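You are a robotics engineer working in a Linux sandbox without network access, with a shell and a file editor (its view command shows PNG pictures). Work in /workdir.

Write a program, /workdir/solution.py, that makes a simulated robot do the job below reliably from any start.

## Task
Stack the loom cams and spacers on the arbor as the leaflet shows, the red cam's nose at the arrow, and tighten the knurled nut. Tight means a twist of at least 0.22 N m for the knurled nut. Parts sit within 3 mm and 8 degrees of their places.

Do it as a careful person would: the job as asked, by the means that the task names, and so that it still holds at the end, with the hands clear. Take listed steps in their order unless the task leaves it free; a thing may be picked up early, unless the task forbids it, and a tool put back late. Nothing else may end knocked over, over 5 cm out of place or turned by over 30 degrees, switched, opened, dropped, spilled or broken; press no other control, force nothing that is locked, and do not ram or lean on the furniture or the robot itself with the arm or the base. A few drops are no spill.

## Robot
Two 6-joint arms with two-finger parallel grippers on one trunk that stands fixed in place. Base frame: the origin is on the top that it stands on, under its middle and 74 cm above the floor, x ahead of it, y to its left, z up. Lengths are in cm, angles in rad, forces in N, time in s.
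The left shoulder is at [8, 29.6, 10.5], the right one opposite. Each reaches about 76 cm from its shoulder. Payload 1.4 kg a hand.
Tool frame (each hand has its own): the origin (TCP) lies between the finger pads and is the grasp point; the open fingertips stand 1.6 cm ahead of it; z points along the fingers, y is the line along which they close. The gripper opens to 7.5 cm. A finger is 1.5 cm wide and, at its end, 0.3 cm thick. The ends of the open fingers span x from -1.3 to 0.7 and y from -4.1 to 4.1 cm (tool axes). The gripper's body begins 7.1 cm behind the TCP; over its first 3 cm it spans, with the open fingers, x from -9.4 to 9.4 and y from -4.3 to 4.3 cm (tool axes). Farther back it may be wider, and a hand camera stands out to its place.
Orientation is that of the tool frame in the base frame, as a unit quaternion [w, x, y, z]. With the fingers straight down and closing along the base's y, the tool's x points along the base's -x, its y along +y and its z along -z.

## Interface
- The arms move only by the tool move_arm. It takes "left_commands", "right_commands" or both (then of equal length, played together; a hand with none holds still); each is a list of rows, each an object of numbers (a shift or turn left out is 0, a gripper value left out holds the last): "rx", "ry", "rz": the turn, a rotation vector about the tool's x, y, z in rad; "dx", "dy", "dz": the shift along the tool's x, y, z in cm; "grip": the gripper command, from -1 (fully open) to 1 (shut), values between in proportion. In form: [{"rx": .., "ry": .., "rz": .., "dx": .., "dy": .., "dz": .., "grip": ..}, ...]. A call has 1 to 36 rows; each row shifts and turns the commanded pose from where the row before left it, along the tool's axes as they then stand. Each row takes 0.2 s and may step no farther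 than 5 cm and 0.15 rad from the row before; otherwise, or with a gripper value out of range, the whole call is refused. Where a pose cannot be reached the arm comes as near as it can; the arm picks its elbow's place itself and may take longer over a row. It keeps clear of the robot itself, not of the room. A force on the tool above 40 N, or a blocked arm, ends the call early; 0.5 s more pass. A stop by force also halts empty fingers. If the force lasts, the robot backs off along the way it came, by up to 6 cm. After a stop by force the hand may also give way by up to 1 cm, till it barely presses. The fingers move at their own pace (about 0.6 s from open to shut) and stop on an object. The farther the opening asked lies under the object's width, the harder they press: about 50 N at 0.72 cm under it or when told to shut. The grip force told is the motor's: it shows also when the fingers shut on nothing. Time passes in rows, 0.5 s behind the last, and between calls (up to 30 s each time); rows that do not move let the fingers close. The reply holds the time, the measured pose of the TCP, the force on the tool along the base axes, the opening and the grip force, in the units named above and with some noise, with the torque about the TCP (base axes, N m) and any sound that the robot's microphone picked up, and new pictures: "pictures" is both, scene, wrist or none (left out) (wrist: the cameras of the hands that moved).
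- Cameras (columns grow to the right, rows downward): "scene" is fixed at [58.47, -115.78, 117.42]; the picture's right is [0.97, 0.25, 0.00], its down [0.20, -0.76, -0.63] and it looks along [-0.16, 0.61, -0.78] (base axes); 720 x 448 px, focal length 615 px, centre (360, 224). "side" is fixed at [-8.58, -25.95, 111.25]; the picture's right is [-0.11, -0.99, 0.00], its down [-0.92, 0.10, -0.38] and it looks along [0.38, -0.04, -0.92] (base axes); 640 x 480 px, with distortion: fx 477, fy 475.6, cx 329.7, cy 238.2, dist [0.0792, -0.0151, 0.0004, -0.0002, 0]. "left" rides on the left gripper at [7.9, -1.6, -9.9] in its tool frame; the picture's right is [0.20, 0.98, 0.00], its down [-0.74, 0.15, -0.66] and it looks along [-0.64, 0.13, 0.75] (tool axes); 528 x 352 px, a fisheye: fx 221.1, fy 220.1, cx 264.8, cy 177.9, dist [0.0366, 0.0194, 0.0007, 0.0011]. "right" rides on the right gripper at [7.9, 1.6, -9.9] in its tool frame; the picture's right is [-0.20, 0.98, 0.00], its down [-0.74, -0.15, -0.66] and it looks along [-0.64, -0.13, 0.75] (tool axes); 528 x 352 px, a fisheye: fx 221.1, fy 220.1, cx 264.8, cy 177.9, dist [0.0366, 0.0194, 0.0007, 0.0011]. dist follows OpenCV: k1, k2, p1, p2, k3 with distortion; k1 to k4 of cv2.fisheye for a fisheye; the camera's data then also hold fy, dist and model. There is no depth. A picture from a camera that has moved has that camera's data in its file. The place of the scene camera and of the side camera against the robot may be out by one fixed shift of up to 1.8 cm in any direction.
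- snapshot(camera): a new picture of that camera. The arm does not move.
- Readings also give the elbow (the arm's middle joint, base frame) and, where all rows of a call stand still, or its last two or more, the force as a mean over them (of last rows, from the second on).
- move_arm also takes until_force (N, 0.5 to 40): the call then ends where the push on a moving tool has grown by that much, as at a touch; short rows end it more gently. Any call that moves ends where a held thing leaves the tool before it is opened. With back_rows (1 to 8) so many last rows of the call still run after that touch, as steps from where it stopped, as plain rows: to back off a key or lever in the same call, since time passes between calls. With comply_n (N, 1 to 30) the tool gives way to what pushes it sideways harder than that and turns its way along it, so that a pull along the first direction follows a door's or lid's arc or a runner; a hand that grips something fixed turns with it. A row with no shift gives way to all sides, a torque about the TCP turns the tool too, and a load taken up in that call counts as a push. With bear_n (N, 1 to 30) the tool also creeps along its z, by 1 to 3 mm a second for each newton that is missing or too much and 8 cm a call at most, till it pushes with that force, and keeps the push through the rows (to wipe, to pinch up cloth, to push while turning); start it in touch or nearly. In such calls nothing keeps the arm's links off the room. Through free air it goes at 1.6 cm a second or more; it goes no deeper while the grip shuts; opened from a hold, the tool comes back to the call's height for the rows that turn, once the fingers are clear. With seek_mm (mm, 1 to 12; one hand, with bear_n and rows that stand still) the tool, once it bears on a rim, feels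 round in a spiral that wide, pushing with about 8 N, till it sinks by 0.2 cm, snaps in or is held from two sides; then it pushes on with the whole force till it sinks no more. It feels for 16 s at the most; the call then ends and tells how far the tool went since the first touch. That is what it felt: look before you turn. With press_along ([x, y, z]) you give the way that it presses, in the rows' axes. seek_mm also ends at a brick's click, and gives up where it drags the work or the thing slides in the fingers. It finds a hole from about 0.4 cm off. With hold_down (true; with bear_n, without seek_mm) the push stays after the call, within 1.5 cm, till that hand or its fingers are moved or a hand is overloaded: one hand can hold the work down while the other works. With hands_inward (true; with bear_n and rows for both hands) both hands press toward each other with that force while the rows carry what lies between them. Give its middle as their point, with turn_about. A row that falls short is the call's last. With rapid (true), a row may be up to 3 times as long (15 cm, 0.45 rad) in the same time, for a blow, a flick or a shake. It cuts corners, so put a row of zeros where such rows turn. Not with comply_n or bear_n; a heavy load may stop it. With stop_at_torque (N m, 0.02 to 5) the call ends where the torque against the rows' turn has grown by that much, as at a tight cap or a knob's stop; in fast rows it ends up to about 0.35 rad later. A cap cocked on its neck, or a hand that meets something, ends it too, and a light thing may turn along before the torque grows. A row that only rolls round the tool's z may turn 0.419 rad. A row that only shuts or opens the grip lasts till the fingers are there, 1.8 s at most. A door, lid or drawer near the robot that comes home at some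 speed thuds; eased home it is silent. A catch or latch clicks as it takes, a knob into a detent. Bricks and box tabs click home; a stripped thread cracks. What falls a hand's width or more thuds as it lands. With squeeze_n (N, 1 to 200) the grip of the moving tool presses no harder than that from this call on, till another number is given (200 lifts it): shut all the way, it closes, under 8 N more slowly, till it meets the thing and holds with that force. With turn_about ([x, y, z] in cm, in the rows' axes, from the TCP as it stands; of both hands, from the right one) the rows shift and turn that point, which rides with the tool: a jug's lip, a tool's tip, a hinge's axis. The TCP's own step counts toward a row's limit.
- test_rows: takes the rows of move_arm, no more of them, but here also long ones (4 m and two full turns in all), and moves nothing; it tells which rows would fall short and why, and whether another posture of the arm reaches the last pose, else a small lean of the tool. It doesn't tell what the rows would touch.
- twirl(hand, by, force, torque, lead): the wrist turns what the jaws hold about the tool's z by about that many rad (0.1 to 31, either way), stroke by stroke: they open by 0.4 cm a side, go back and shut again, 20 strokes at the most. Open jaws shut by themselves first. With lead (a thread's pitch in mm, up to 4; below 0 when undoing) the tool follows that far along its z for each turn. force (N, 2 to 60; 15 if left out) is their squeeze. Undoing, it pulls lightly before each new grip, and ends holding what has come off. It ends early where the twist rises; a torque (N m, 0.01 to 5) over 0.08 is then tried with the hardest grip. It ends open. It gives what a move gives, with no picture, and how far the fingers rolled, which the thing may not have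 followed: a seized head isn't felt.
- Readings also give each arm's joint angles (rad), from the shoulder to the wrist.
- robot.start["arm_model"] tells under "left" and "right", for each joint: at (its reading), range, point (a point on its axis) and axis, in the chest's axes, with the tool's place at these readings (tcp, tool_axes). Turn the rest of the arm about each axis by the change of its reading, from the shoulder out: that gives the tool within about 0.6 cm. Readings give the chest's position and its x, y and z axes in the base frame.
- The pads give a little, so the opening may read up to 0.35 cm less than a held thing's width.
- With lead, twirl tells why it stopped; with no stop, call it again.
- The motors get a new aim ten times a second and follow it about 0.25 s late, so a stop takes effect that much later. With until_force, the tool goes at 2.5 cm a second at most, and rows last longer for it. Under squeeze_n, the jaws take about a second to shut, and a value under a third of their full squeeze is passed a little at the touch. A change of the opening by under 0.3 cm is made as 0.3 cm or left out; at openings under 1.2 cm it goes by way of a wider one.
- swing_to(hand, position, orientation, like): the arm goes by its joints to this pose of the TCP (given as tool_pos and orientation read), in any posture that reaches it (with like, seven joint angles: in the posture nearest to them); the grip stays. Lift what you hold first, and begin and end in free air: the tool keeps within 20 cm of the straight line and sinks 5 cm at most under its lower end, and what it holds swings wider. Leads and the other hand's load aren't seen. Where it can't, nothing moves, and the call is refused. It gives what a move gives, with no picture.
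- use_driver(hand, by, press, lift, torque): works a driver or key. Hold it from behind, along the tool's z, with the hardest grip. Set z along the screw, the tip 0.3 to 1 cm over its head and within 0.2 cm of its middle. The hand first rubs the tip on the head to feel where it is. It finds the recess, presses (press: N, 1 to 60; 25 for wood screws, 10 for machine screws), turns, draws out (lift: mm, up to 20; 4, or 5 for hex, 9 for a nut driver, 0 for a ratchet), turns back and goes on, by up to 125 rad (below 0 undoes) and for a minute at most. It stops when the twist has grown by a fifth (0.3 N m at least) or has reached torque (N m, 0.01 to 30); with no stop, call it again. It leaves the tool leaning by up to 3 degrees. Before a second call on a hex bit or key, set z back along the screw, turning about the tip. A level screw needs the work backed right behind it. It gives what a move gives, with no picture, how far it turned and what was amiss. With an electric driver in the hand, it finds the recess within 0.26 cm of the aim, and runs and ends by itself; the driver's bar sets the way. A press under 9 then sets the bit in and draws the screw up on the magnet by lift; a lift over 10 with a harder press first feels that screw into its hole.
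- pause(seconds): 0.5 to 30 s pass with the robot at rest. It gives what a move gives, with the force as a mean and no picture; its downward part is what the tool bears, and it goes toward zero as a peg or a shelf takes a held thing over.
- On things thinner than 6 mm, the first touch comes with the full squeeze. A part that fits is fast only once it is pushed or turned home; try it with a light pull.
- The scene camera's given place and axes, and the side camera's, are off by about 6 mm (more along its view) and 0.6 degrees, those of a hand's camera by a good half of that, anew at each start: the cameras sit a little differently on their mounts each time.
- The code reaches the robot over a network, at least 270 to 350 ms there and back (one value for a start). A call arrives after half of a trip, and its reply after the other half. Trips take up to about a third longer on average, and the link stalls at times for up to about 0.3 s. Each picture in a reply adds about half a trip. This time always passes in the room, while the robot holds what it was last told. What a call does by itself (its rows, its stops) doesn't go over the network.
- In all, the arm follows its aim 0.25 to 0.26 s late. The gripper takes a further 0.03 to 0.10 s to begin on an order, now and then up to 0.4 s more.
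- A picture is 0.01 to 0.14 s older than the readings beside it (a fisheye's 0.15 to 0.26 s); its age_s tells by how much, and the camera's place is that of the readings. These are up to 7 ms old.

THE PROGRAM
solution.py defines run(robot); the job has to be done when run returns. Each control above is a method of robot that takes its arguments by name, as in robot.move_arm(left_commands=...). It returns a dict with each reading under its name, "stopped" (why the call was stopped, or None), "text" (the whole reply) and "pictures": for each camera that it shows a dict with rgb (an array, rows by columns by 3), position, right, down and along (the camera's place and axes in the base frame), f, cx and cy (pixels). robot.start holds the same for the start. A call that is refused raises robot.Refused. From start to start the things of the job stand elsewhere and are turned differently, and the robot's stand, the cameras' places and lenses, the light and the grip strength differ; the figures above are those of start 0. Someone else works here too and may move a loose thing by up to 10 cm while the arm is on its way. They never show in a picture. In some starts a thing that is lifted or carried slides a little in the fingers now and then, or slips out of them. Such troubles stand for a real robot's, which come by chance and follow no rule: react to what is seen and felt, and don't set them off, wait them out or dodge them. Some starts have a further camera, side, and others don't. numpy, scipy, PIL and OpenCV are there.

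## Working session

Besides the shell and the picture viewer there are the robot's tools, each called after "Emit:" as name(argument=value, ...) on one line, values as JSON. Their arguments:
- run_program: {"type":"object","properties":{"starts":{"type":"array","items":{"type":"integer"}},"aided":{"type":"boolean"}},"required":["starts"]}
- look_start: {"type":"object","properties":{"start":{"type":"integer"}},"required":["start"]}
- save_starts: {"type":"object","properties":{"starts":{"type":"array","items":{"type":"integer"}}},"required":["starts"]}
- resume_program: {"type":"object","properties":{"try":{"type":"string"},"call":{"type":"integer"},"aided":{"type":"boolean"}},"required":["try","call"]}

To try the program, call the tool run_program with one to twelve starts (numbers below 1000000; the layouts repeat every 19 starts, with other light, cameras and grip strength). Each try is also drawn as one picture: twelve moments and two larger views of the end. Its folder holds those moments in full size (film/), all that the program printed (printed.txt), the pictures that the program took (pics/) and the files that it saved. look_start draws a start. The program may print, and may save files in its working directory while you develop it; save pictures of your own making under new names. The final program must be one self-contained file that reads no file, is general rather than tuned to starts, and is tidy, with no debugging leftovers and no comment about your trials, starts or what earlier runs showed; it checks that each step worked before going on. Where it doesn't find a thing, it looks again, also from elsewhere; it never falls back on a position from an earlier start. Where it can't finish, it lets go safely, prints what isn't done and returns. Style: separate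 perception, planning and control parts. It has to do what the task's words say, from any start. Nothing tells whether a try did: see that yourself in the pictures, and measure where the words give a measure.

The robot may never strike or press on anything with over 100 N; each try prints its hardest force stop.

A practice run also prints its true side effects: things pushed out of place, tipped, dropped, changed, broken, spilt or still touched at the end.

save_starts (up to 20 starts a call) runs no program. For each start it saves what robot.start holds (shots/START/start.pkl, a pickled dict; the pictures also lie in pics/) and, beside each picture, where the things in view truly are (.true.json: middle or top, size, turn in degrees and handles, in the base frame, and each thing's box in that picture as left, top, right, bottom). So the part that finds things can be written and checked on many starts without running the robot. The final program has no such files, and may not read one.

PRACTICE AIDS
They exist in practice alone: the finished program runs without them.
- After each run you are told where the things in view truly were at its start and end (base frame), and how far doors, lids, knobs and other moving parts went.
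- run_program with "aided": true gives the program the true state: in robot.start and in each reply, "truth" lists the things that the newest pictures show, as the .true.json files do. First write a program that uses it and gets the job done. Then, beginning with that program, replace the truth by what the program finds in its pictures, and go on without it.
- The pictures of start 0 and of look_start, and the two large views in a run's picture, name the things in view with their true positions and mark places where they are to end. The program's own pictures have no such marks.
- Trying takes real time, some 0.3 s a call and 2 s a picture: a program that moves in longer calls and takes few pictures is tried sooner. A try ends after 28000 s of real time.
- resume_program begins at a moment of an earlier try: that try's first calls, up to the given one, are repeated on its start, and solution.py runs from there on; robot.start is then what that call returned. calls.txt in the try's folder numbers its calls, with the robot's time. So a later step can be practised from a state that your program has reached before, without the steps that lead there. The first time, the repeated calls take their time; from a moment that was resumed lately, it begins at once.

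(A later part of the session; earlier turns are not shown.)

```bash
cd /workdir && cat dev/src/d_plan.py dev/src/e_ctl.py
```

```text
LEEWAY = 0.045  # what a joint keeps in hand for its play
JOINT_SWEEP = np.array([40, 35, 30, 22, 18, 12])  # about how far the hand moves for a rad of each joint


def hand_down(yaw, pitch):
    """Fingers down with the camera behind the bearing yaw, then pitched: above zero the camera rises."""
    return turn(2, yaw) @ np.diag([-1.0, 1, -1]) @ turn(1, pitch)


def leaned(model, poses, tool_in_pose, most):
    """Angles for the tool at poses @ tool_in_pose, and by how much each pose has to lean for the wrist to get there."""
    leans = np.linspace(0, most, 9)
    sideways = np.cross(poses[..., :3, 3] - model.nominal.base, (0, 0, 1))
    turns = np.multiply.outer(leans, sideways / length(sideways)[..., None])
    angles = model.angles(displaced(poses, np.concatenate([0 * turns, turns], -1)) @ tool_in_pose)
    leeway = model.nominal.leeway(angles)
    best = np.minimum(leeway, LEEWAY).argmax(0)
    return np.take_along_axis(angles, best[None, ..., None], 0)[0], leans[best]


def part_spheres(kind, in_tool):
    """Spheres round a held part, in the tool's frame."""
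    radius = kind.height / 2 + 0.1
    centres = rim(kind, kind.height / 2, radius - 0.1)[::4]
    return np.c_[transform(in_tool, centres), np.full(len(centres), radius)]


def plan_path(model, start, goal, spheres, obstacles, rng, margin=2.0):
    """Corners of a path in joint space that keeps the margin, save near ends that are closer than that themselves."""
    end_rooms = model.clearance(np.array([start, goal]), spheres, obstacles)
    if not end_rooms[1] > 0:
        raise Trouble(f"there is no room for the {model.hand} arm where it should go")

    def clear(angles):
        needed = [room - 0.15 + 0.15 * length((angles - end) * JOINT_SWEEP) for room, end in zip(end_rooms, (start, goal))]
        return model.clearance(angles, spheres, obstacles) > np.minimum(np.minimum(*needed), margin)

    def joined(a, b):
        return clear(np.linspace(a, b, 2 + int(length((b - a) * JOINT_SWEEP) / 1.0))).all()

    if joined(start, goal):
        return np.array([start, goal])
    exits = model.angles(np.array([shifted(model.tool(end), step) for end in (start, goal)
                                   for step in rng.normal(0, 3, (25, 3)) + (0, 0, 4)]))
    for scatter in (0.25, 0.45, 0.8):
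        share = rng.uniform(-0.1, 1.1, (600, 1)).clip(0, 1)
        nodes = start + share * (goal - start) + scatter * rng.normal(0, (0.7, 1, 1, 1, 0.3, 1), (600, 6))
        nodes = np.vstack([exits, nodes])
        nodes = nodes[model.nominal.leeway(nodes) > LEEWAY]
        nodes = np.vstack([start, goal, nodes[clear(nodes)][:130]])
        costs, tested = length((nodes[:, None] - nodes) * JOINT_SWEEP) + 6, set()
        for _ in range(500):
            before, route = dijkstra(costs, indices=1, return_predecessors=True)[1], [0]
            if before[0] < 0:
                break
            while route[-1] != 1:
                route.append(before[route[-1]])
            for a, b in zip(route, route[1:]):
                if (a, b) not in tested and not joined(nodes[a], nodes[b]):
                    costs[a, b] = costs[b, a] = np.inf
                    break
                tested.add((a, b))
            else:
                return nodes[route]
    raise Trouble(f"there is no free way for the {model.hand} arm")


def plan_look(model, now, target, distance, spheres, obstacles, rng):
    """A cost and angles at which a hand's camera has a free, steep view of the target; None if there are none."""
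    count = 1500
    rotations = hand_down(rng.uniform(-np.pi, np.pi, count), rng.uniform(-50, 25, count) * DEG)
    aside, stretch = rng.uniform(12, 26, count) * DEG, rng.uniform(1, 1.5, count)
    sight = np.c_[-np.sin(aside), np.full(count, 0.1 * model.nominal.side), np.cos(aside)]
    in_tool = model.mount[:3, 3] + sight * (distance * stretch)[:, None]
    tools = make_pose(rotations, target - np.einsum("nij,nj->ni", rotations, in_tool))
    angles, eyes = model.angles(tools), (tools @ model.mount)[:, :3, 3]
    slant = np.arccos((eyes - target)[:, 2] / length(eyes - target))
    costs = 4 * slant ** 2 + 2 * (stretch - 1) + length((angles - now) * JOINT_SWEEP) / 60 + model.setback_costs(angles)
    usable = np.flatnonzero(model.nominal.leeway(angles) > 2 * LEEWAY)
    usable = usable[model.clearance(angles[usable], spheres, obstacles) > 2.5]
    spots = target + arc(2.0, pieces=6)
    for i in usable[np.argsort(costs[usable])]:
        if not any(solid.hides(eyes[i], spots, 0).any() for solid in obstacles if solid.distance(spots).min() > 0):
            return costs[i], angles[i]
    return None


def drawn_in(model, azimuths):
    """Angles at which the hand stands near the arm's foot, well above the table."""
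    positions = model.nominal.base * (1, 1, 0) + 25 * bearing(azimuths) + (0, 0, 22)
    return model.nominal.angles(make_pose(hand_down(azimuths, -25 * DEG), positions))


def plan_rest(model, now, spheres, obstacles, plate):
    """Angles at which an arm stands drawn in and turned away from the plate."""
    azimuths = np.arange(-100, 101, 10) * DEG
    angles = drawn_in(model, azimuths)
    costs = abs(azimuths - now[0]) - np.minimum(gap(model.tool(angles), plate), 45) / 3
    return angles[(costs - 5 * model.clearance(angles, spheres, obstacles)).argmin()]


@dataclass
class Grasp:
    """A way to take a part: the arm, the tool's pose in the part's frame, and how far the fingers open."""
    model: ArmModel
    pose: np.ndarray
    opening: float


class GraspPlanner:
    """Chooses how to take a step's part so that it can go on the arbor, if need be by way of another spot."""
    PITCHES = np.array([0, 12, -12, 24, -24, -33, -42]) * DEG
    READY = 4.5  # how far above a grasp the fingers begin their descent
    TIP_ROOM = 0.15  # how far the fingertips stay above a part's underside
    DETOUR = 4.0  # the cost of setting a part down and taking it anew

    def __init__(self, world, step, obstacles, rng):
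        """obstacles lists, for each arm's model, all that is in its way but the table and the part itself."""
        self.world, self.step, self.kind, self.obstacles, self.rng = world, step, STEPS[step][0], obstacles, rng
        yaws = np.add.outer((0, 180), (0, -16, 16)).ravel() if self.kind.is_cam else np.arange(0, 360, 15)
        self.yaws, self.pitches = (grid.ravel() for grid in np.meshgrid(yaws * DEG, self.PITCHES))
        rotations = hand_down(self.yaws, self.pitches)
        lowest = (rotations @ np.array([(0.7, 0, FINGERTIP), (-0.6, 0, FINGERTIP - 0.2)]).T)[:, 2].min(1)
        self.poses = make_pose(rotations, -(rotations @ (0.05, 0, 0.85)) * (1, 1, 0) + np.outer(self.TIP_ROOM - lowest, (0, 0, 1)))
        self.arbor_costs = {model: self.costs_at_arbor(model, self.poses) for model in obstacles}
        if not self.kind.is_cam:
            self.arbor_costs = {model: np.repeat(costs.reshape(-1, len(yaws)).min(1), len(yaws))
                                for model, costs in self.arbor_costs.items()}

    @staticmethod
    def posture_costs(model, angles):
        """Fine work is hard near a joint's end and with the elbow nearly straight."""
        leeway = model.nominal.leeway(angles)
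        costs = np.clip(1 - leeway / 0.25, 0, 1) ** 2 + (np.clip(60 * DEG - angles[:, 2], 0, 1) / (20 * DEG)) ** 2
        return np.where(leeway > LEEWAY - 0.01, costs + model.setback_costs(angles), np.inf)

    def room(self, model, angles, opening, wanted):
        room = np.zeros(len(angles))
        room[wanted] = model.clearance(angles[wanted], model.hand_spheres(opening), self.obstacles[model])
        return room

    def costs_at_arbor(self, model, poses):
        """The cost of putting the part on the arbor with the tool at each of these poses in its frame."""
        world, pitches = self.world, np.arcsin(poses[:, 2, 0])
        costs = (pitches / np.where(pitches < 0, 12 * DEG, 20 * DEG)) ** 2
        if self.kind is NUT:
            costs[abs(pitches) > 5 * DEG] = np.inf
        for z in (STUD_TOP + 2, STUD_TOP + 0.4, SHANK_TOP):
            angles, leans = leaned(model, np.tile(world.place(self.step, z), (len(poses), 1, 1)), poses, lean_allowed(z))
            costs += (leans / lean_allowed(z)) ** 2 + self.posture_costs(model, angles) / 3
        angles = model.angles(world.place(self.step) @ poses)
        costs += self.posture_costs(model, angles) / 3
        return costs + 0.7 * (self.room(model, angles, FULL_OPENING, np.isfinite(costs)) < 0.1)

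    def costs_on_table(self, model, tools, wanted=True):
        """For each wanted pose of the tool, the cost of taking or leaving the part with it, and the opening to use."""
        width = 2 * self.kind.radius
        low, high = model.angles(tools), model.angles(raised(tools, self.READY))
        costs = (np.arcsin(tools[:, 2, 0]) / (22 * DEG)) ** 2 + self.posture_costs(model, low) + self.posture_costs(model, high) / 2
        wanted = wanted & np.isfinite(costs)
        rooms = [np.minimum(self.room(model, low, width + spare, wanted), self.room(model, high, width + spare, wanted) - 0.4)
                 for spare in (2.0, 1.0)]
        wide, narrow = (np.where(room > 0.15, 3 * np.clip(1 - room / 1.8, 0, 1) ** 2, np.inf) for room in rooms)
        return costs + np.minimum(wide, narrow + 0.8), width + np.where(wide < narrow + 0.8, 2.0, 1.0)

    def direct(self, part_pose):
        """The cost of the best grasp that takes the part from this pose to the arbor, and that grasp."""
        options = []
        for model, at_arbor in self.arbor_costs.items():
            costs, openings = self.costs_on_table(model, part_pose @ self.poses, np.isfinite(at_arbor))
            i = (costs + at_arbor).argmin()
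            options.append((costs[i] + at_arbor[i], Grasp(model, self.poses[i], openings[i])))
        return cheapest(options)

    def free_spots(self, count=120):
        """Poses in which the part would lie free on the bench, not far from the arbor."""
        spots = self.world.plate @ make_pose(turn(2, self.rng.uniform(-np.pi, np.pi, 8 * count)),
                                             self.rng.uniform((-32, -26, 0), (32, 20, 0), (8 * count, 3)))
        outlines = transform(spots, rim(self.kind, 0.5))
        room = np.min([solid.distance(outlines).min(1) for solids in self.obstacles.values() for solid in solids], 0)
        return spots[room > 2.5][:count]

    def choose(self, part):
        """A grasp (None if there is none), and the pose in which to set the part down on the way, if it has to be."""
        if part.askew:
            return None, None
        cost, grasp, spot = self.plan_upending(part.pose) if part.kind is UPTURNED_NUT else self.plan_taking(part.pose)
        self.cost = cost
        return grasp if np.isfinite(cost) else None, spot

    def plan_taking(self, part_pose):
        least, grasp = self.direct(part_pose)
        by_way_of = None
        if least > self.DETOUR + 1:
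            taking = {model: self.costs_on_table(model, part_pose @ self.poses) for model in self.obstacles}
            for spot in self.free_spots():
                onward = self.DETOUR + self.direct(spot)[0] + gap(spot, part_pose) / 60
                for model, (costs, openings) in taking.items():
                    if onward + costs.min() < least:
                        costs = onward + costs + self.costs_on_table(model, spot @ self.poses, np.isfinite(costs))[0] / 2
                        i = costs.argmin()
                        if costs[i] < least:
                            least, grasp, by_way_of = costs[i], Grasp(model, self.poses[i], openings[i]), spot
        return least, grasp, by_way_of

    def plan_upending(self, part_pose):
        """A cost, a steeply pitched grasp, and the pose in which that grasp can stand the part on its edge."""
        options = []
        for model in self.obstacles:
            costs, openings = self.costs_on_table(model, part_pose @ self.poses, self.pitches == self.PITCHES.min())
            i = costs.argmin()
            on_edge = make_pose(turn(1, 82 * DEG), (0, 0, self.kind.radius)) @ flat_pose(0, 0, -self.yaws[i])
            cost, spot = self.plan_set_down(model, self.poses[i], part_pose, on_edge)
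            options.append((costs[i] + cost, Grasp(model, self.poses[i], openings[i]), spot))
        return cheapest(options)

    def plan_set_down(self, model, hold, near, attitude=np.eye(4)):
        """A cost and a free place for the part in this attitude, when the tool holds it at this pose in its frame."""
        spots = self.free_spots(240) @ attitude
        costs = self.costs_on_table(model, spots @ hold)[0] + gap(spots, near) / 30
        return costs.min(), spots[costs.argmin()]

    def topplings(self, part):
        """Pushes that tip over a part that stands on its edge, the nut so that it lands upright if that is known."""
        high_up = transform(part.pose, (0, 0, self.kind.height / 2)) + (0, 0, 0.6 * self.kind.radius)
        for sign in (1,) if part.kind is UPTURNED_NUT else (1, -1):
            forward = sign * part.pose[:3, 2] * (1, 1, 0)
            yield 0.0, high_up - 2.9 * forward, [5.5 * forward]

    def drags(self, part):
        """Pushes with the fingertips in its bore that slide a part clear of what it leans on or lies close to."""
        solids = sum(self.obstacles.values(), [])
        mouth = transform(part.pose, (0, 0, self.kind.height))
        lift = self.kind.radius * np.sin(tilt_of(part.pose))
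        flat = flat_pose(*mouth[:2], yaw_of(part.pose), mouth[2] - lift - self.kind.height)
        for shift in np.vstack([distance * bearing(np.arange(0, 360, 20) * DEG) for distance in (4, 7)]):
            outlines = transform(flat, rim(self.kind, 0.5)) + np.linspace(0, shift, 8)[:, None]
            rooms = np.min([solid.distance(outlines).min(1) for solid in solids], 0)
            if rooms.min() > min(rooms[0], 0.5) - 0.05:
                taking = min(self.costs_on_table(model, shifted(flat, shift) @ self.poses)[0].min() for model in self.obstacles)
                yield taking + length(shift) / 3 - min(rooms[-1], 3), mouth + (0, 0, 0.6), [(0, 0, -1.2), shift - (0, 0, 1.2 + lift)]

    def plan_shove(self, part):
        """For a part that cannot be gripped as it lies: where the shut fingers begin, and the offsets they go through."""
        options = []
        for cost, tips, way in self.topplings(part) if part.stands else self.drags(part):
            tools = flat_pose(*tips[:2], yaw_of(part.pose), tips[2] - self.TIP_ROOM) @ self.poses
            for model in self.obstacles:
                costs = cost + (self.pitches / (15 * DEG)) ** 2
                for offset in ((0, 0, self.READY), (0, 0, 0), way[-1] + (0, 0, 0.6)):
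                    angles = model.angles(shifted(tools, offset))
                    costs = costs + self.posture_costs(model, angles)
                    costs = costs + np.where(self.room(model, angles, 0, np.isfinite(costs)) > 0.3, 0, np.inf)
                options.append((costs.min(), Grasp(model, inverse(part.pose) @ tools[costs.argmin()], 0), way))
        if not any(np.isfinite(option[0]) for option in options):
            raise Trouble(f"no hand can get at the {self.kind.name} where it lies")
        return cheapest(options)[1:]


def cheapest(options):
    return min(options, key=lambda option: option[0])


def lean_allowed(z):
    """How far a part may lean with its underside at this height on or over the arbor."""
    return np.interp(z, (SHANK_TOP, STUD_TOP + 0.4, STUD_TOP + 2), (2 * DEG, 10 * DEG, 22 * DEG))


# ======================================================================================================================
# CONTROL
# ======================================================================================================================

class Arm:
    """Drives one soft arm.

    Friction holds each joint anywhere within some play about its command.  The rows take up that play whenever a
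    joint turns back, and what error is left is read and made good by further calls.
    """
    STEP_KEYS = ("dx", "dy", "dz", "rx", "ry", "rz")
    MOST_STRAIN = 4.0  # a tool that stays farther than this from its command is held back by something

    def __init__(self, robot, hand):
        self.robot, self.hand, self.model = robot, hand, ArmModel(robot.start, hand)
        self.play = np.array([0.006, 0.017, 0.013, 0.010, 0.012, 0.012])
        self.slack = np.zeros(6)  # where in its play each joint's command stands, from -1 to 1
        self.load = None  # the held Part, with its pose in the tool's frame
        self.rest = None  # the angles at which it is out of the way
        self.read(robot.start)
        self.aim, self.command = self.angles, self.reading

    def read(self, reply):
        self.angles = self.model.nominal.from_readings(reply[f"{self.hand}_joint angles"])
        self.opening, self.squeeze = reply[f"{self.hand}_gripper_width"], reply[f"{self.hand}_gripper_force"]
        self.reading, self.torque = read_pose(reply, self.hand), reply[f"{self.hand}_ft_torque"][2]
        return reply

    @property
    def tool(self):
        return self.model.tool(self.angles)

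    @property
    def parked(self):
        return self.rest is None or abs(self.angles - self.rest).max() < 0.1

    def spheres(self):
        held = [part_spheres(self.load.kind, self.load.pose)] if self.load else []
        return np.vstack([self.model.hand_spheres(self.opening)] + held)

    def solids(self):
        return self.model.solids(self.angles, self.opening)

    def load_solids(self):
        return [part_solid(self.load.kind, self.tool @ self.load.pose)] if self.load else []

    def send(self, rows):
        """Plays rows, and keeps track of the pose that they leave the robot commanded to."""
        try:
            reply = self.read(self.robot.move_arm(**{f"{self.hand}_commands": rows}))
        except self.robot.Refused as refusal:
            raise Trouble(f"the {self.hand} arm refused to move: {refusal}") from refusal
        for row in rows:
            self.command = self.command @ displaced(np.eye(4), [row.get(key, 0) for key in self.STEP_KEYS])
        if reply["stopped"] or "out of reach" in reply["text"]:
            self.aim, self.slack, self.command = self.angles, np.zeros(6), self.reading
            self.model.setbacks += [] if reply["stopped"] else [self.angles]
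            raise Trouble(f"the {self.hand} arm stopped short: {reply['stopped'] or 'out of reach'}")

    def rows_through(self, poses):
        steps = twist_between(np.eye(4), inverse(poses[:-1]) @ poses[1:])
        return [dict(zip(self.STEP_KEYS, map(float, step))) for step in steps]

    def rows(self, path):
        """The rows that lead from the aim through a path of angles, and the slack at their end."""
        slack, commands = self.slack, [self.aim + self.play * self.slack]
        for before, angles in zip([self.aim, *path], path):
            slack = np.clip(slack + (angles - before) / 0.001, -1, 1)
            command = angles + self.play * slack
            step = twist_between(*self.model.nominal.tool([commands[-1], command]))
            count = 1 + int(max(length(step[:3]) / 4.5, length(step[3:]) / 0.14))
            commands += list(np.linspace(commands[-1], command, count + 1)[1:])
        return self.rows_through(self.model.nominal.tool(commands)), slack

    def follow(self, path):
        """Plays a path of angles, one a row, and waits for the arm to come to rest."""
        rows, slack = self.rows([*path, path[-1]])
        for first in range(0, len(rows), 36):
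            self.send(rows[first:first + 36])
        self.aim, self.slack = path[-1], slack
        strain = twist_between(self.command, self.reading)
        if length(strain[:3]) > self.MOST_STRAIN:
            self.send(self.rows_through(displaced(self.command, np.outer(np.linspace(0, 0.85, 8), strain))))
            self.aim, self.slack = self.angles, np.zeros(6)
            raise Trouble(f"the {self.hand} arm is held back by something")

    def swing(self, corners, pace=2.6):
        """The path from the aim by way of corners in joint space, easing into and out of each leg."""
        legs = []
        for a, b in zip([self.aim, *corners], corners):
            count = 1 + int(max(length((b - a) * JOINT_SWEEP) / pace, abs(b - a).sum() / 0.09) + 1.5 * min(1, abs(b - a).max() / 0.1))
            ramp = np.minimum(np.minimum(np.arange(count), np.arange(count)[::-1]) + 1, 2.5).cumsum()
            legs.append(a + np.outer(ramp / ramp[-1], b - a))
        return np.vstack(legs)

    def line(self, tool, pace=0.6):
        """The path from the aim straight to a pose of the tool."""
        self.within_reach(self.model.angles(tool))
        start = self.model.tool(self.aim)
        twist = twist_between(start, tool)
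        count = 1 + int(max(length(twist[:3]) / pace, length(twist[3:]) / 0.06))
        return self.within_reach(self.model.angles(displaced(start, np.outer(np.arange(1, count + 1) / count, twist))))

    def within_reach(self, angles):
        if np.isnan(angles).any() or self.model.nominal.leeway(angles).min() < -0.03:
            raise Trouble(f"the {self.hand} arm cannot reach where it should")
        low, high = self.model.nominal.limits
        return np.clip(angles, low + 0.03, high - 0.03)

    def reach(self, tool, tolerance=0.15, calls=4, pace=0.6):
        """Goes straight to a pose in free air, and corrects till the readings agree with it."""
        goal = self.within_reach(self.model.angles(tool))
        for _ in range(calls):
            miss = twist_between(self.tool, self.model.tool(goal))
            if length(miss[:3]) < tolerance and length(miss[3:]) < tolerance / 6:
                return
            self.aim, before, slack = self.angles, self.angles, self.slack
            self.follow(self.line(self.model.tool(goal), pace))
            self.learn_play(goal - before, self.angles - before, self.slack - slack)

    def push(self, tool, pace=0.3):
        """Goes straight towards a pose where something may be in the way; returns by how much it stays above it."""
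        self.follow(self.line(tool, pace))
        return self.tool[2, 3] - self.model.tool(self.aim)[2, 3]

    def learn_play(self, asked, made, slack_change):
        moved, turned_back = made * np.sign(asked) > 0.001, (abs(slack_change) > 1.5) & (abs(asked) < 0.08)
        self.play = np.clip(self.play + 0.15 * turned_back * np.sign(asked) * (asked - made), 0.002, 0.03)
        self.slack = self.slack * np.where(~moved & (abs(asked) > 0.002), 0.75, 1)

    def set_opening(self, opening):
        self.send([{"grip": float(np.clip(1 - 2 * opening / FULL_OPENING, -1, 1))}, {"dx": 0.0}])

    def holds(self, kind):
        return -0.45 < self.opening - 2 * kind.radius < 0.3 and self.squeeze > 8
```

```bash
cd /workdir && cat dev/src/f_job.py; sed -n 1,200p dev/src/g_job.py
```

```text
class Cell:
    """The two arms, the cameras and what they have shown of the bench."""

    def __init__(self, robot):
        self.robot, self.world, self.rng = robot, World(), np.random.default_rng(0)
        self.arms = [Arm(robot, hand) for hand in HANDS]
        self.calibration = Calibration(self.world, [arm.model for arm in self.arms])
        self.fixed_poses = {name: View.told_pose(picture) for name, picture in robot.start["pictures"].items()
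                            if name not in HANDS}

    def arm(self, hand):
        return self.arms[HANDS.index(hand)]

    def other(self, arm):
        return self.arms[arm is self.arms[0]]

    def obstacles(self, arm):
        return [self.world.TABLE] + self.world.obstacles() + self.other(arm).solids()

    def travel(self, arm, goal):
        """Moves an arm round all obstacles, with the other one out of the way."""
        if goal is not arm.rest:
            self.park(self.other(arm))
        corners = plan_path(arm.model, arm.angles, goal, arm.spheres(), self.obstacles(arm), self.rng)
        arm.aim = arm.angles
        arm.follow(arm.swing(corners[1:]))

    def park(self, arm):
        if not arm.parked:
            self.travel(arm, arm.rest)

    def view(self, camera, picture=None):
        picture = picture or self.robot.snapshot(camera=camera)["pictures"][camera]
        occluders = self.world.MAST + [solid for arm in self.arms for solid in arm.solids()]
        if camera not in HANDS:
            return View(picture, self.fixed_poses[camera], occluders, (25, 0))
        arm = self.arm(camera)
        return View(picture, arm.tool @ arm.model.mount, occluders, arm.tool[:3, 3])

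    def look(self, arm):
        """A new view of a hand's camera, and whether it showed the plate and so served the calibration."""
        self.calibration.forget(arm.model, arm.angles)
        view = self.view(arm.hand)
        if self.calibration.update(arm.model, arm.angles, view.behind(arm.load_solids())):
            return self.view(arm.hand, view.lens), True
        return view, False

    def look_at(self, target, distance, arms, roll=None):
        """Brings the best placed of these arms to where its camera has a good view of the target."""
        plans = []
        for arm in arms:
            other, now = self.other(arm), arm.angles if roll is None else np.r_[arm.angles[:5], roll]
            obstacles = [self.world.TABLE] + self.world.obstacles() + other.model.solids(other.rest, FULL_OPENING)
            plan = plan_look(arm.model, now, target, distance, arm.spheres(), obstacles, self.rng)
            if plan:
                plans.append((plan[0] + length(target - arm.model.nominal.base) / 10, plan[1], arm))
        if not plans:
            return None
        _, angles, arm = cheapest(plans)
        self.travel(arm, angles)
        return arm

    def note_parts(self, view, sought=None):
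        world = self.world
        view = view.behind(world.arbor()[2:] + ([world.leaflet_solid()] if world.leaflet is not None else []))
        centre, half_size = (view.eye, CLOSE_RANGE - 4) if view.on_hand else (world.plate[:3, 3], 62)
        world.note(find_parts(view, centre, half_size, world.resting_height, sought if sought in world.fallen else None), view)

    def overview(self):
        """Looks at the whole bench with the fixed cameras, with both arms out of the way."""
        for arm in self.arms:
            self.park(arm)
        views = [self.view(camera) for camera in self.fixed_poses]
        for camera, view in zip(self.fixed_poses, views):
            fit = fit_outline(view, PLATE_OUTLINE, self.world.plate, doubts(1.5, 1.5, 1e-3, 1e-4, 1e-4, 0.03), 12)
            if fit.support > 0.5 and fit.in_sight > 0.3:
                view.pose = self.fixed_poses[camera] = shifted(view.pose, (self.world.plate - fit.pose)[:3, 3])
        self.note_leaflet(views)
        for view in views:
            self.note_parts(view)

    def note_leaflet(self, views):
        pose, match = max((find_leaflet(view, self.world.plate @ flat_pose(0, 31), (22, 10, 16 * DEG)) for view in views),
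                          key=lambda found: found[1])
        if match > 0.5:
            self.world.leaflet = pose

    def find_bench(self):
        """Finds the plate and the leaflet; if the plate is hidden, it lifts the arms and looks from elsewhere."""
        for azimuth in (None, 70 * DEG, 0, 35 * DEG, 100 * DEG):
            for arm in self.arms if azimuth is not None else ():
                arm.reach(arm.model.tool(leaned(arm.model, raised(arm.tool, max(22 - arm.tool[2, 3], 0)), np.eye(4), 40 * DEG)[0]), 0.5)
                self.travel(arm, drawn_in(arm.model, azimuth * arm.model.nominal.side))
            views = [self.view(camera, self.robot.start["pictures"][camera] if azimuth is None else None)
                     for camera in (*self.fixed_poses, *HANDS)]
            fits = [fit for fit in map(find_plate, views) if fit and fit.support > 0.55 and fit.in_sight > 0.25]
            if fits:
                pose = max(fits, key=lambda fit: fit.support * fit.in_sight ** 0.5).pose
                self.world.plate = flat_pose(*pose[:2, 3], yaw_of(pose))
                self.note_leaflet(views[:len(self.fixed_poses)])
                return
        raise Trouble("no camera shows the base plate")

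    def prepare(self):
        """Finds the bench's fixtures, and calibrates the hands' cameras on the fingers and both arms on the plate."""
        for arm in self.arms:
            view = self.view(arm.hand, self.robot.start["pictures"][arm.hand])
            view.occluders = []
            fit = fit_outline(view, FINGER_OUTLINE, arm.tool, doubts(0.3, 0.3, 0.3, 0.006, 0.006, 0.006), 12)
            if fit.support > 0.4:
                arm.model.mount = inverse(fit.pose) @ view.pose
        self.find_bench()
        world = self.world
        for arm in self.arms:
            arm.rest = plan_rest(arm.model, arm.angles, arm.spheres(), world.obstacles(), world.plate)
        for arm in sorted(self.arms, key=lambda arm: -length(world.plate[:3, 3] - arm.model.nominal.base)):
            for roll in (0, -2.5, 2.5, 0):
                try:
                    if self.look_at(world.plate[:3, 3] + (*self.rng.normal(0, 3, 2), 4), 24, [arm], roll):
                        self.look(arm)
                except Trouble as trouble:
                    print(f"On looking at the plate: {trouble}.")

    def find(self, kind):
        """A part of this kind that a hand's camera has just seen from close by."""
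        world = self.world
        places = [world.plate[:3, 3]] + [transform(world.plate, (x, y, 0)) for x in (0, 18, -18, 36, -36, 52, -52)
                                         for y in (14, -4, -22)]
        for place in (None, None, *places, None, None):
            for _ in range(4):
                part = world.likeliest(kind)
                if part is None:
                    break
                world.parts.remove(part)
                arm = self.look_at(part.pose[:3, 3] + (0, 0, 1), 17, self.arms)
                if arm:
                    self.note_parts(self.look(arm)[0], kind)
                    seen = world.likeliest(kind, near=part.pose)
                    if seen:
                        return seen
            if place is None:
                self.overview()
            elif arm := self.look_at(place, 24, self.arms):
                self.note_parts(self.look(arm)[0], kind)
        raise NotFound(f"no {kind.name} is to be found")


class Handler:
    """The skills with which a hand takes a part, carries it and puts it on the arbor."""

    def __init__(self, cell):
        self.cell, self.world = cell, cell.world
        self.taken_as = None  # the held part's pose in the tool's frame when it was gripped or last slid

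    def sight(self, arm, part):
        """Measures anew a part that lies under the hand."""
        world, kind = self.world, part.kind
        view = self.cell.look(arm)[0].behind(world.arbor()[2:])
        if part.stands:
            return
        z = np.nan_to_num(world.resting_height(part.pose[:3, 3]), nan=PLATE_TOP)
        guess = part.pose if part.askew else flat_pose(*part.pose[:2, 3], yaw_of(part.pose), z)
        doubt = doubt_of(kind, 0.5, 0.4, 0.1 if part.askew else 0.015, 0.1)
        fit = best_fit(view, kind, [guess], doubt)
        if fit.support < 0.65:  # the other arm may have measured it, and the two can be some cm apart
            nearby = [other.pose for other in find_parts(view, guess[:3, 3], 9, world.resting_height)
                      if other.kind.name == kind.name and other.certainty > SURE and gap(other.pose, guess) < 4.5]
            fit = best_fit(view, kind, [guess] + [shifted(guess, (pose - guess)[:3, 3]) for pose in nearby], doubt)
        say("sight", part.kind.name, fit.support, fit.in_sight, twist_between(part.pose, fit.pose), fit.pose[2, 3], view=view, show=[(OUTLINES[part.kind], fit.pose)])
        if kind is NUT and is_upturned(view, fit):
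            raise Trouble("the nut lies upside down")
        if fit.support < 0.5:
            self.cell.note_parts(view, kind)
            raise Trouble(f"the {kind.name} is not where it was seen")
        part.pose = make_pose(part.pose[:3, :3] if part.askew else turn(2, yaw_of(fit.pose)), fit.pose[:3, 3])

    def approach(self, part, grasp, stages):
        """Steers the fingers by the hand's camera through stages: heights above the grasp, each with its tolerance."""
        arm = self.cell.arm(grasp.model.hand)
        arm.set_opening(grasp.opening)
        self.cell.travel(arm, arm.model.angles(raised(part.pose @ grasp.pose, GraspPlanner.READY)))
        self.sight(arm, part)
        for height, tolerance in stages:
            for tries_left in (4, 3, 2, 1, 0):
                arm.reach(raised(part.pose @ grasp.pose, height), tolerance, 1 if height == 0 else 3)
                self.sight(arm, part)
                miss = twist_between(arm.tool, raised(part.pose @ grasp.pose, height))[:3]
                say("miss", height, miss)
                if length(miss) < (1.3 * tolerance if tries_left > 2 else 0.4 * part.kind.height):
                    break
            else:
                raise Trouble(f"the {arm.hand} hand does not get to the {part.kind.name}")
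        return arm

    def shove(self, part, start, way):
        """Slides a part along the table or tips it over, with the shut fingertips."""
        arm = self.approach(part, start, [(0.1, 0.12)])
        for offset in way:
            arm.push(shifted(part.pose @ start.pose, offset))
            say("shove", twist_between(arm.model.tool(arm.aim), arm.tool))
        part.pose = flat_pose(*arm.tool[:2, 3], yaw_of(part.pose))
        self.rise(arm)

    def grip(self, arm, part):
        """Shuts the fingers on a part that lies between them."""
        arm.set_opening(0)
        say("grip", arm.opening, arm.squeeze)
        if not arm.holds(part.kind):
            raise Trouble(f"the fingers closed to {arm.opening} cm, which does not fit the {part.kind.name}")
        in_tool = inverse(arm.tool) @ part.pose
        self.taken_as = shifted(in_tool, (0, -in_tool[1, 3], 0))
        arm.load = Part(part.kind, self.taken_as)

    def take(self, part, grasp):
        """Grips a part on the table and lifts it."""
        arm = self.approach(part, grasp, [(part.kind.height + 0.6, 0.3), (0, 0.2)])
        self.grip(arm, part)
        self.world.parts.remove(part)
        arm.reach(raised(arm.tool, GraspPlanner.READY), 0.6, 1)
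        self.watch_load(arm)
        return arm

    def watch_load(self, arm, measure=True):
        """Checks that the part is still in the fingers and measures how it sits there; tells if the plate was seen."""
        view, plate_seen = self.cell.look(arm)
        kind = arm.load.kind
        if not arm.holds(kind):
            raise Trouble(f"the {kind.name} has slipped out of the fingers")
        if not measure:
            return plate_seen
        guess = arm.tool @ self.taken_as
        fit = fit_part(view, kind, guess, doubt_of(kind, 0.2, 0.2, 0.02, 0.1), 7, arm.tool @ arm.load.pose)
        if fit.support < 0.5 and not self.on_stud(arm):
            slides = np.c_[0.6 * bearing(np.arange(0, 360, 60) * DEG)[:, (0, 2, 1)], np.zeros((6, 3))]
            slid = best_fit(view, kind, arm.tool @ displaced(arm.load.pose, slides), doubt_of(kind, 0.2, 0.2, 0.04, 0.1))
            if slid.support > 0.75:
                say("SLID", fit.support)
                fit, self.taken_as = slid, inverse(arm.tool) @ slid.pose
        say("load", fit.support, plate_seen, twist_between(np.eye(4), inverse(guess) @ fit.pose),
            twist_between(np.eye(4), inverse(self.world.plate) @ fit.pose), view=view, show=[(OUTLINES[kind], fit.pose), (PLATE_OUTLINE + ARBOR_OUTLINE, self.world.plate)])
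        if fit.support > 0.5:
            arm.load.pose = inverse(arm.tool) @ fit.pose
        return plate_seen

    def on_stud(self, arm):
        """Whether the held part is down on the arbor or just over its end."""
        part = arm.tool @ arm.load.pose
        return gap(part, self.world.plate) < 2 and part[2, 3] < STUD_TOP + 1

    def set_down(self, arm, spot):
        """Puts the held part on the table; returns it as it then lies."""
        self.cell.travel(arm, arm.model.angles(raised(spot, GraspPlanner.READY) @ inverse(arm.load.pose)))
        self.watch_load(arm)
        arm.reach(raised(spot, 1) @ inverse(arm.load.pose), 0.3, 2)
        for depth in (0.1, 0.4, 0.7, 1.0):
            if arm.push(raised(spot, -depth) @ inverse(arm.load.pose)) > 0.3:
                break
        self.world.parts.append(Part(arm.load.kind, spot, 1.0, True))
        self.let_go(arm)
        return self.world.parts[-1]

    def on_arbor(self, arm, step, z, spin=0.0):
        """The tool's pose that has the held part's underside at this height on the arbor's axis."""
        load = arm.load.pose
        yaw = yaw_of(self.world.place(step) if arm.load.kind.is_cam else arm.tool @ load)
        place = flat_pose(*self.world.plate[:2, 3], yaw + spin, z)
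        return arm.model.tool(arm.within_reach(leaned(arm.model, place, inverse(load), lean_allowed(z))[0]))

    def hover(self, arm, planner, holds):
        """Brings the hand over the arbor in the best of these poses in the part's frame, and returns that one."""
        best, z = holds[planner.costs_at_arbor(arm.model, holds).argmin()], STUD_TOP + 2
        self.cell.travel(arm, leaned(arm.model, self.world.place(planner.step, z), best, lean_allowed(z))[0])
        return best

    def carry_to_arbor(self, arm, planner):
        spins = [0] if arm.load.kind.is_cam else np.arange(0, 2 * np.pi, 10 * DEG)
        self.hover(arm, planner, make_pose(turn(2, spins), (0, 0, 0)) @ inverse(arm.load.pose))
        self.watch_load(arm)

    def centre(self, arm, step, z, measure=True, tolerance=0.12):
        """Brings the held part on to the arbor's axis at this height, as the hand's camera sees both."""
        for _ in range(5):
            arm.reach(self.on_arbor(arm, step, z), 0.7 * tolerance, 2)
            plate_seen = self.watch_load(arm, measure)
            miss = twist_between(arm.tool @ arm.load.pose, self.on_arbor(arm, step, z) @ arm.load.pose)
            say("centre", z, miss, "lean", tilt_of(arm.tool @ arm.load.pose) / DEG)
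            if plate_seen and length(miss[:2]) < tolerance and abs(miss[2]) < 0.25:
                return
        if not plate_seen or length(miss[:2]) > 2 * tolerance:
            raise Trouble(f"the {arm.load.kind.name} does not come to rest over the arbor")

    def lower(self, arm, step, z, most_lag):
        """Lowers the held part along the arbor's axis; if it lags, it is wriggled under a light push."""
        wriggle = (0.05 if arm.load.kind.is_cam else 0.25) * np.sign(arm.angles[5])
        for deeper, spin in ((0, 0), (0.2, wriggle), (0.3, -wriggle), (0.4, wriggle), (0.4, -wriggle)):
            lag = arm.push(self.on_arbor(arm, step, z - deeper, spin)) - deeper
            say("down", z, deeper, lag)
            if lag < most_lag:
                return
        raise Trouble(f"the {arm.load.kind.name} catches on the arbor")

    def deepest(self, arm, step, tools):
        """The lowest height on the shank for the part, from which the palm stays clear of the stud.

        tools gives the tool's pose for a height of the part.
        """
        heights = np.arange(self.world.place(step)[2, 3], SHANK_TOP, 0.2)
        angles = arm.model.angles(np.array([tools(z) for z in heights]))
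        room = arm.model.clearance(angles, arm.model.body_spheres(), self.world.arbor())
        return heights[room < 0.3].max(initial=heights[0] - 0.2) + 0.2

    def feel_nut(self, arm, step):
        """Rests the held nut on the stud's end, beside its bore, to learn how far it sits from the camera.

        The picture tells the nut's direction well, but its shiny chamfers blur its size and so its distance.
        """
        aside = 0.9 * arm.tool[:3, 1] * (1, 1, 0)
        arm.reach(shifted(self.on_arbor(arm, step, STUD_TOP + 0.6), aside), 0.15, 2)
        if not any(arm.push(shifted(self.on_arbor(arm, step, STUD_TOP - depth), aside)) > 0.45 for depth in (0.5, 0.8, 1.1)):
            raise Trouble("the nut does not meet the stud")
        self.watch_load(arm, measure=False)
        nut = arm.tool @ arm.load.pose
        ray = transform(nut, (0, 0, NUT.height)) - (arm.tool @ arm.model.mount)[:3, 3]
        say("felt", transform(inverse(self.world.plate), nut[:3, 3]))
        arm.load.pose = inverse(arm.tool) @ shifted(nut, ray * (STUD_TOP - nut[2, 3]) / ray[2])
        arm.push(shifted(self.on_arbor(arm, step, STUD_TOP + 0.5), aside))

    def thread(self, arm, step):
        """Sets the held nut on the stud, or slides a cam or ring down the shank as far as the hand can go."""
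        if arm.load.kind is NUT:
            self.centre(arm, step, STUD_TOP + 0.7, tolerance=0.2)
            self.feel_nut(arm, step)
            self.centre(arm, step, STUD_TOP + 0.4, measure=False, tolerance=0.1)
            self.lower(arm, step, STUD_TOP - 0.8, 0.4)
            return
        self.centre(arm, step, STUD_TOP + 0.45)
        self.lower(arm, step, STUD_TOP - 0.8, 0.5)
        lowest = self.deepest(arm, step, lambda z: self.on_arbor(arm, step, z))
        entered = max(SHANK_TOP - 1.1, self.world.place(step)[2, 3] - 0.2)
        self.centre(arm, step, SHANK_TOP + 0.4)
        self.lower(arm, step, entered, 0.5)
        for z in np.arange(lowest, entered, 3.0)[::-1]:
            self.lower(arm, step, z, 0.6)
        self.watch_load(arm)
```

```bash
cd /workdir && sed -n 200,470p dev/src/g_job.py; cat dev/rec.py dev/e3.py
```

```text
    def retake(self, arm, step, part, hold):
        """With the hand over the arbor: grips a part that hangs on it and lifts it off."""
        def tools(z):
            place = flat_pose(*middle[:2], yaw_of(part.pose), z)
            return arm.model.tool(leaned(arm.model, place, hold, lean_allowed(z))[0])

        middle = transform(part.pose, (0, 0, part.kind.height / 2))
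        underside = max(middle[2] - part.kind.height / 2 - 0.3, self.world.place(step)[2, 3] + 0.1)
        if underside < self.deepest(arm, step, tools):
            raise Trouble(f"the {part.kind.name} is stuck on the shank, below the fingers' reach")
        arm.set_opening(2 * part.kind.radius + 2)
        for z in (max(underside + 2, SHANK_TOP), underside):
            arm.reach(tools(z), 0.2, 3)
        self.grip(arm, part)
        self.rise(arm)

    def rise(self, arm):
        """Lifts the hand straight up till it is clear of the arbor or of the parts, leaning it as the wrist needs."""
        tool = arm.tool
        height = FINGERTIP + (STUD_TOP + 1.2 if gap(tool, self.world.plate) < 3 else GraspPlanner.READY)
        arm.aim = arm.angles if tool[2, 3] < arm.model.tool(arm.aim)[2, 3] else arm.aim
        for z in np.arange(height, tool[2, 3], -3.0)[::-1]:
            tips = flat_pose(*tool[:2, 3], 0, z - FINGERTIP)
            goal = leaned(arm.model, tips, inverse(tips) @ raised(tool, z - tool[2, 3]), 25 * DEG)[0]
            arm.follow(arm.line(arm.model.tool(goal), 1.0))

    def let_go(self, arm):
        """Opens the fingers and lifts them clear."""
        width, arm.load = 2 * arm.load.kind.radius + 0.6 if arm.load else 0, None
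        arm.set_opening(max(arm.opening, width) + 1.0)
        self.rise(arm)


class NutTurner:
    """Turns the nut down the stud with the fingers, stroke by stroke, and feels for the twist at its seat."""
    TIPS, OPENING = 13.1, 5.0  # the fingertips' height, which is clear of the collar, and their opening between strokes
    ROW = 0.125  # the turn of one row
    TIGHT = 0.34  # the rise of the twist in N m over that of the running nut: the 0.22 asked for, and a margin
    MOST_TURN = 60

    def __init__(self, cell):
        self.cell, self.world, self.readings = cell, cell.world, []

    def stroke(self, arm):
        """The longest run of angles through which the hand can turn clockwise about the arbor's axis."""
        places = make_pose(turn(2, -np.arange(0, 4 * np.pi, self.ROW)), (*self.world.plate[:2, 3], self.TIPS))
        angles = leaned(arm.model, places, make_pose(hand_down(0, 0), (0, 0, FINGERTIP)), 4 * DEG)[0]
        free = arm.model.nominal.leeway(angles) > LEEWAY - 0.015
        free[free] = arm.model.clearance(angles[free], arm.model.hand_spheres(self.OPENING), self.cell.obstacles(arm)) > 0.3
        runs = [list(run) for is_free, run in itertools.groupby(range(len(free)), free.__getitem__) if is_free]
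        return angles[max(runs, key=len, default=[])]

    def rises(self):
        """The readings of the twist, less what the joints' friction and the running nut show."""
        return np.subtract(self.readings, min(np.median(self.readings), 0.2))

    def tight(self):
        if not self.readings:
            return False
        return self.rises()[-1] > self.TIGHT or len(self.readings) > 8 and self.rises()[-8:].min() > 0.8 * self.TIGHT

    def tighten(self, arm):
        """With the hand round the nut or just over it: turns it till it is tight, and lets go of it."""
        turned, arm.load = 0, None
        while turned < self.MOST_TURN:
            arm.set_opening(self.OPENING)
            self.cell.look(arm)
            path = self.stroke(arm)
            if len(path) < 6:
                raise Trouble(f"the {arm.hand} hand has no room to turn the nut")
            back = path[abs(path[:, 5] - arm.angles[5]).argmin()::-1]
            arm.follow([*arm.line(arm.model.tool(back[0])), *back[1:]])
            arm.reach(arm.model.tool(path[0]), 0.12, 3)
            arm.set_opening(0)
            if not arm.holds(NUT):
                raise Trouble(f"the fingers closed to {arm.opening} cm, which does not fit the nut")
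            row = 1
            while row < len(path):
                count = 3 if self.readings and self.rises()[-1] < 0.1 else 1
                arm.follow(path[row:row + count])
                self.readings.append(arm.torque)
                row += count
                if self.tight():
                    say("tight", turned + row * self.ROW, np.array(self.readings[-10:]), np.median(self.readings))
                    arm.set_opening(self.OPENING)
                    return
            turned += (len(path) - 1) * self.ROW
            say("stroke", turned, np.array(self.readings[-10:]), transform(inverse(self.world.plate) @ arm.tool, (0, 0, FINGERTIP)))
        raise Trouble("the nut does not get tight")


class Job:
    """Works through the leaflet's steps.  Each move starts from what is held and seen, so mishaps are made good."""
    MOST_MOVES = 30  # for one step

    def __init__(self, robot):
        self.cell = Cell(robot)
        self.world, self.handler, self.turner = self.cell.world, Handler(self.cell), NutTurner(self.cell)
        self.at_arbor = None  # the arm that may have left the step's part on the arbor
        self.threaded = False  # whether the part was felt to go on the arbor before it was let go
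        self.failures_with_hold = 0

    @property
    def step(self):
        return len(self.world.stack)

    @property
    def kind(self):
        return STEPS[self.step][0]

    def holder(self):
        return next((arm for arm in self.cell.arms if arm.load), None)

    def planner(self, part=None):
        cell = self.cell
        obstacles = {arm.model: self.world.obstacles(part) + cell.other(arm).model.solids(cell.other(arm).rest, FULL_OPENING)
                     for arm in cell.arms}
        return GraspPlanner(self.world, self.step, obstacles, cell.rng)

    def fetch(self):
        """Takes up the step's part, or brings it to lie so that it can be taken to the arbor."""
        part = self.cell.find(self.kind)
        planner = self.planner(part)
        grasp, spot = planner.choose(part)
        say("plan", part.kind.name, part.pose[:3, 3], tilt_of(part.pose) / DEG, part.kind is UPTURNED_NUT, *(() if grasp is None else (grasp.model.hand, np.arcsin(grasp.pose[2, 0]) / DEG, planner.cost, None if spot is None else spot[:2, 3])))
        if grasp is None:
            self.handler.shove(part, *planner.plan_shove(part))
            return
        arm, self.failures_with_hold = self.handler.take(part, grasp), 0
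        if spot is not None:
            part = self.handler.set_down(arm, spot)
            if part.stands:
                self.handler.shove(part, *self.planner(part).plan_shove(part))

    def put_aside(self, arm):
        cost, spot = self.planner().plan_set_down(arm.model, inverse(arm.load.pose), arm.tool)
        if not np.isfinite(cost):
            raise Trouble(f"there is no room to put the {arm.load.kind.name} down")
        self.handler.set_down(arm, spot)

    def mount(self, arm):
        """Puts the held part on the arbor and lets go of it, the nut once it is tight."""
        self.handler.carry_to_arbor(arm, self.planner())
        self.handler.thread(arm, self.step)
        self.at_arbor, self.threaded = arm, True
        if self.kind is NUT:
            self.turner.tighten(arm)
        self.handler.let_go(arm)

    def find_on_arbor(self, arm):
        """The step's part as the hand's camera shows it on the arbor, or None, and whether it is seated there."""
        world, kind, seat = self.world, self.kind, self.world.place(self.step)
        view = self.cell.look(arm)[0].behind(world.arbor(0.25)[2:4])
        square = doubt_of(kind, 0.07, 0.25, 0.02, 0.08)
        fit, least = fit_part(view, kind, seat, square, 5), 0.45
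        if not self.threaded or fit.support < least:
            higher = [world.place(self.step, z) for z in np.arange(seat[2, 3] + 0.8, STUD_TOP - 0.5, 0.8)]
            fits, least = [fit, best_fit(view, kind, higher, square)], 0.6
            if kind is not NUT:
                top = world.place(self.step, SHANK_TOP)
                caught = [*(top @ flat_pose(0, 0, yaw * DEG) for yaw in (-30, 0, 30)), *leaning_all_round(raised(top, -0.4))]
                fits.append(best_fit(view, kind, caught, doubt_of(kind, 0.3, 0.3, 0.1, 0.3)))
            fit = max(fits, key=lambda fit: fit.support)
        off = twist_between(seat, fit.pose)
        say("placed", self.threaded, fit.support, fit.in_sight, off, view=view, show=[(OUTLINES[kind], fit.pose)])
        if fit.in_sight < 0.4 or fit.support < least:
            return None, False
        return Part(kind, fit.pose), abs(off[2]) < 0.5 and length(off[3:6 if kind.is_cam else 5]) < 8 * DEG

    def inspect(self, arm):
        """Checks by eye that the step is done; a part that is on the arbor but not home is taken on from there."""
        loose_nut = self.kind is NUT and not self.turner.tight()
        part, seated = self.find_on_arbor(arm)
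        if loose_nut or not seated:
            planner = self.planner()
            hold = self.handler.hover(arm, planner, planner.poses)
            part, seated = self.find_on_arbor(arm)
        if seated and not loose_nut:
            self.world.stack.append(self.kind)
        elif part and self.kind is NUT:
            self.turner.tighten(arm)
            self.handler.rise(arm)
            return
        elif part:
            self.handler.retake(arm, self.step, part, hold)
        self.at_arbor, self.threaded = None, False

    def make_move(self):
        arm = self.holder()
        if arm and self.failures_with_hold >= 2:
            self.put_aside(arm)
        elif arm:
            self.mount(arm)
        elif self.at_arbor:
            self.inspect(self.at_arbor)
        else:
            self.fetch()

    def recover(self):
        """After a mishap: notes where a lost part may be, and lifts the hands clear."""
        for arm in self.cell.arms:
            if arm.load and arm.holds(arm.load.kind):
                self.failures_with_hold += 1
                self.handler.rise(arm)
            elif not arm.parked:
                if arm.load:
                    self.world.parts.append(Part(self.kind, flat_pose(*arm.tool[:2, 3]), SURE))
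                    self.at_arbor = arm if gap(arm.tool, self.world.plate) < 6 else None
                self.handler.let_go(arm)

    def note_mishap(self, again):
        """What went wrong may have upset the part; a posture in which it keeps going wrong is shunned."""
        self.threaded = False
        self.world.fallen.add(self.kind)
        for arm in self.cell.arms:
            arm.model.setbacks += [arm.angles] if again and not arm.parked else []

    def do_step(self):
        step, mishaps, upset = self.step, [], False
        for _ in range(self.MOST_MOVES):
            try:
                if upset:
                    self.recover()
                upset = False
                self.make_move()
            except Trouble as trouble:
                print(f"Step {step + 1}: {trouble}.")
                say("TROUBLE", trouble)
                self.note_mishap(again=bool(mishaps))
                mishaps, upset = [*mishaps, trouble], True
            if self.step > step:
                for arm in self.cell.arms:
                    arm.model.setbacks.clear()
                return
            if sum(isinstance(mishap, NotFound) for mishap in mishaps) == 2:
                break
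        raise Trouble(f"the {self.kind.name} did not go on after {len(mishaps)} mishaps")

    def carry_out(self):
        self.cell.prepare()
        while self.step < len(STEPS):
            self.do_step()

    def withdraw(self):
        """Puts down what a hand still holds and draws both arms back from the work."""
        for _ in range(3):
            try:
                if self.step < len(STEPS):
                    self.recover()
                if self.holder():
                    self.put_aside(self.holder())
                for arm in self.cell.arms:
                    self.cell.park(arm)
                return
            except Trouble as trouble:
                print(f"On drawing back: {trouble}.")


def run(robot):
    job = Job(robot)
    try:
        job.carry_out()
        print("Done: all parts are seated on the arbor and the nut is tight.")
    except Trouble as trouble:
        print(f"Stopped: {trouble}.  Not done: {', '.join(kind.name for kind, _ in STEPS[job.step:])}.")
    job.withdraw()
import pickle, time, traceback, os
np.set_printoptions(precision=2, suppress=True, linewidth=200)
REC=None
class Recorder:
    def __init__(s, robot):
        global REC
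        s.robot=robot; s.start=robot.start; s.Refused=robot.Refused; s.log=[('start',{},robot.start)]; s.notes=[]; s.lines=[]; REC=s
    def __getattr__(s, name):
        def call(**k):
            r=getattr(s.robot,name)(**k); s.log.append((name,k,r))
            if r.get('stopped') or 'sound' in r.get('text','').lower() or 'heard' in r.get('text','').lower(): say('CALL',name,r.get('stopped'),[l for l in r['text'].split('\n') if 'sound' in l.lower() or 'heard' in l.lower()])
            return r
        return call
    def note(s,*a): s.notes.append((len(s.log)-1,*a))
    def save(s):
        for _,_,r in s.log:
            for p in (r.get('pictures') or {}).values():
                if not isinstance(p['rgb'],bytes): p['rgb']=cv2.imencode('.png',p['rgb'])[1].tobytes()
        pickle.dump((s.log,s.notes),open('log.pkl','wb')); open('say.txt','w').write('\n'.join(s.lines)+'\n')
def say(*a,view=None,show=()):
    if REC is None: return
    t=[r.get('t') for _,_,r in REC.log[-3:] if r.get('t') is not None]
    line=f"{len(REC.log)-1} t{t[-1] if t else 0:.0f} "+' '.join(f'{x:.2f}' if isinstance(x,(float,np.floating)) else str(np.r_[x[:3],x[3:]/DEG]) if isinstance(x,np.ndarray) and x.shape==(6,) else str(x) for x in a); REC.lines.append(line)
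    if JOB is not None and JOB.world.plate is not None: REC.note('state',get_state(JOB))
    if view is not None:
        pts=[]
        for O,pose in show:
            P=transform(pose,O.seen_from(transform(inverse(pose),view.eye))); pts.append((view.project(P),view.sees(P)))
        REC.note('view',line,view.pose.copy(),pts,[p for _,p in show])
JOB=None
def get_state(J):
    W=J.world; pp=lambda p:None if p is None else ((*KINDS,UPTURNED_NUT).index(p.kind),p.pose.copy(),p.certainty,p.seen_closely)
    return dict(plate=W.plate,leaflet=W.leaflet,parts=[pp(p) for p in W.parts],stack=[KINDS.index(k) for k in W.stack],cov=J.cell.calibration.covariance.copy(),fixed=dict(J.cell.fixed_poses),
        arms=[dict(errors=a.model.errors.copy(),mount=a.model.mount,play=a.play,slack=a.slack,aim=a.aim,rest=a.rest,load=pp(a.load)) for a in J.cell.arms])
def restore(R,run,call):
    import glob
    log,N=pickle.load(open(glob.glob(f'/workdir/runs/{run}*/log.pkl')[0],'rb')); now=R.robot.start; st=log[0][2]
    for p in st['pictures'].values(): p['rgb']=cv2.imdecode(np.frombuffer(p['rgb'],np.uint8),1)
    R.start=st; R.log[0]=('start',{},st); J=Job(R); S=[n for n in N if n[1]=='state' and n[0]<=call][-1][2]; W=J.world; pp=lambda p:None if p is None else Part((*KINDS,UPTURNED_NUT)[p[0]],*p[1:])
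    W.plate,W.leaflet,W.parts,W.stack=S['plate'],S['leaflet'],[pp(p) for p in S['parts']],[KINDS[k] for k in S['stack']]; J.cell.calibration.covariance=S['cov']; J.cell.fixed_poses=S['fixed']
    last=[r for _,_,r in log[:call+1] if 'left_joint angles' in r][-1]
    for a,s in zip(J.cell.arms,S['arms']):
        a.model.errors,a.model.mount,a.play,a.slack,a.aim,a.rest,a.load=s['errors'],s['mount'],s['play'],s['slack'],s['aim'],s['rest'],pp(s['load']); a.read(last)
    global JOB; JOB=J
    return J
real_run=run; real_init=Job.__init__
def init(s,robot):
    global JOB
    real_init(s,robot); JOB=s
Job.__init__=init
def run(robot):
    R=Recorder(robot)
    try: real_run(R)
    except Exception: print(traceback.format_exc()[-600:])
    print('calls',len(R.log)); R.save()
```

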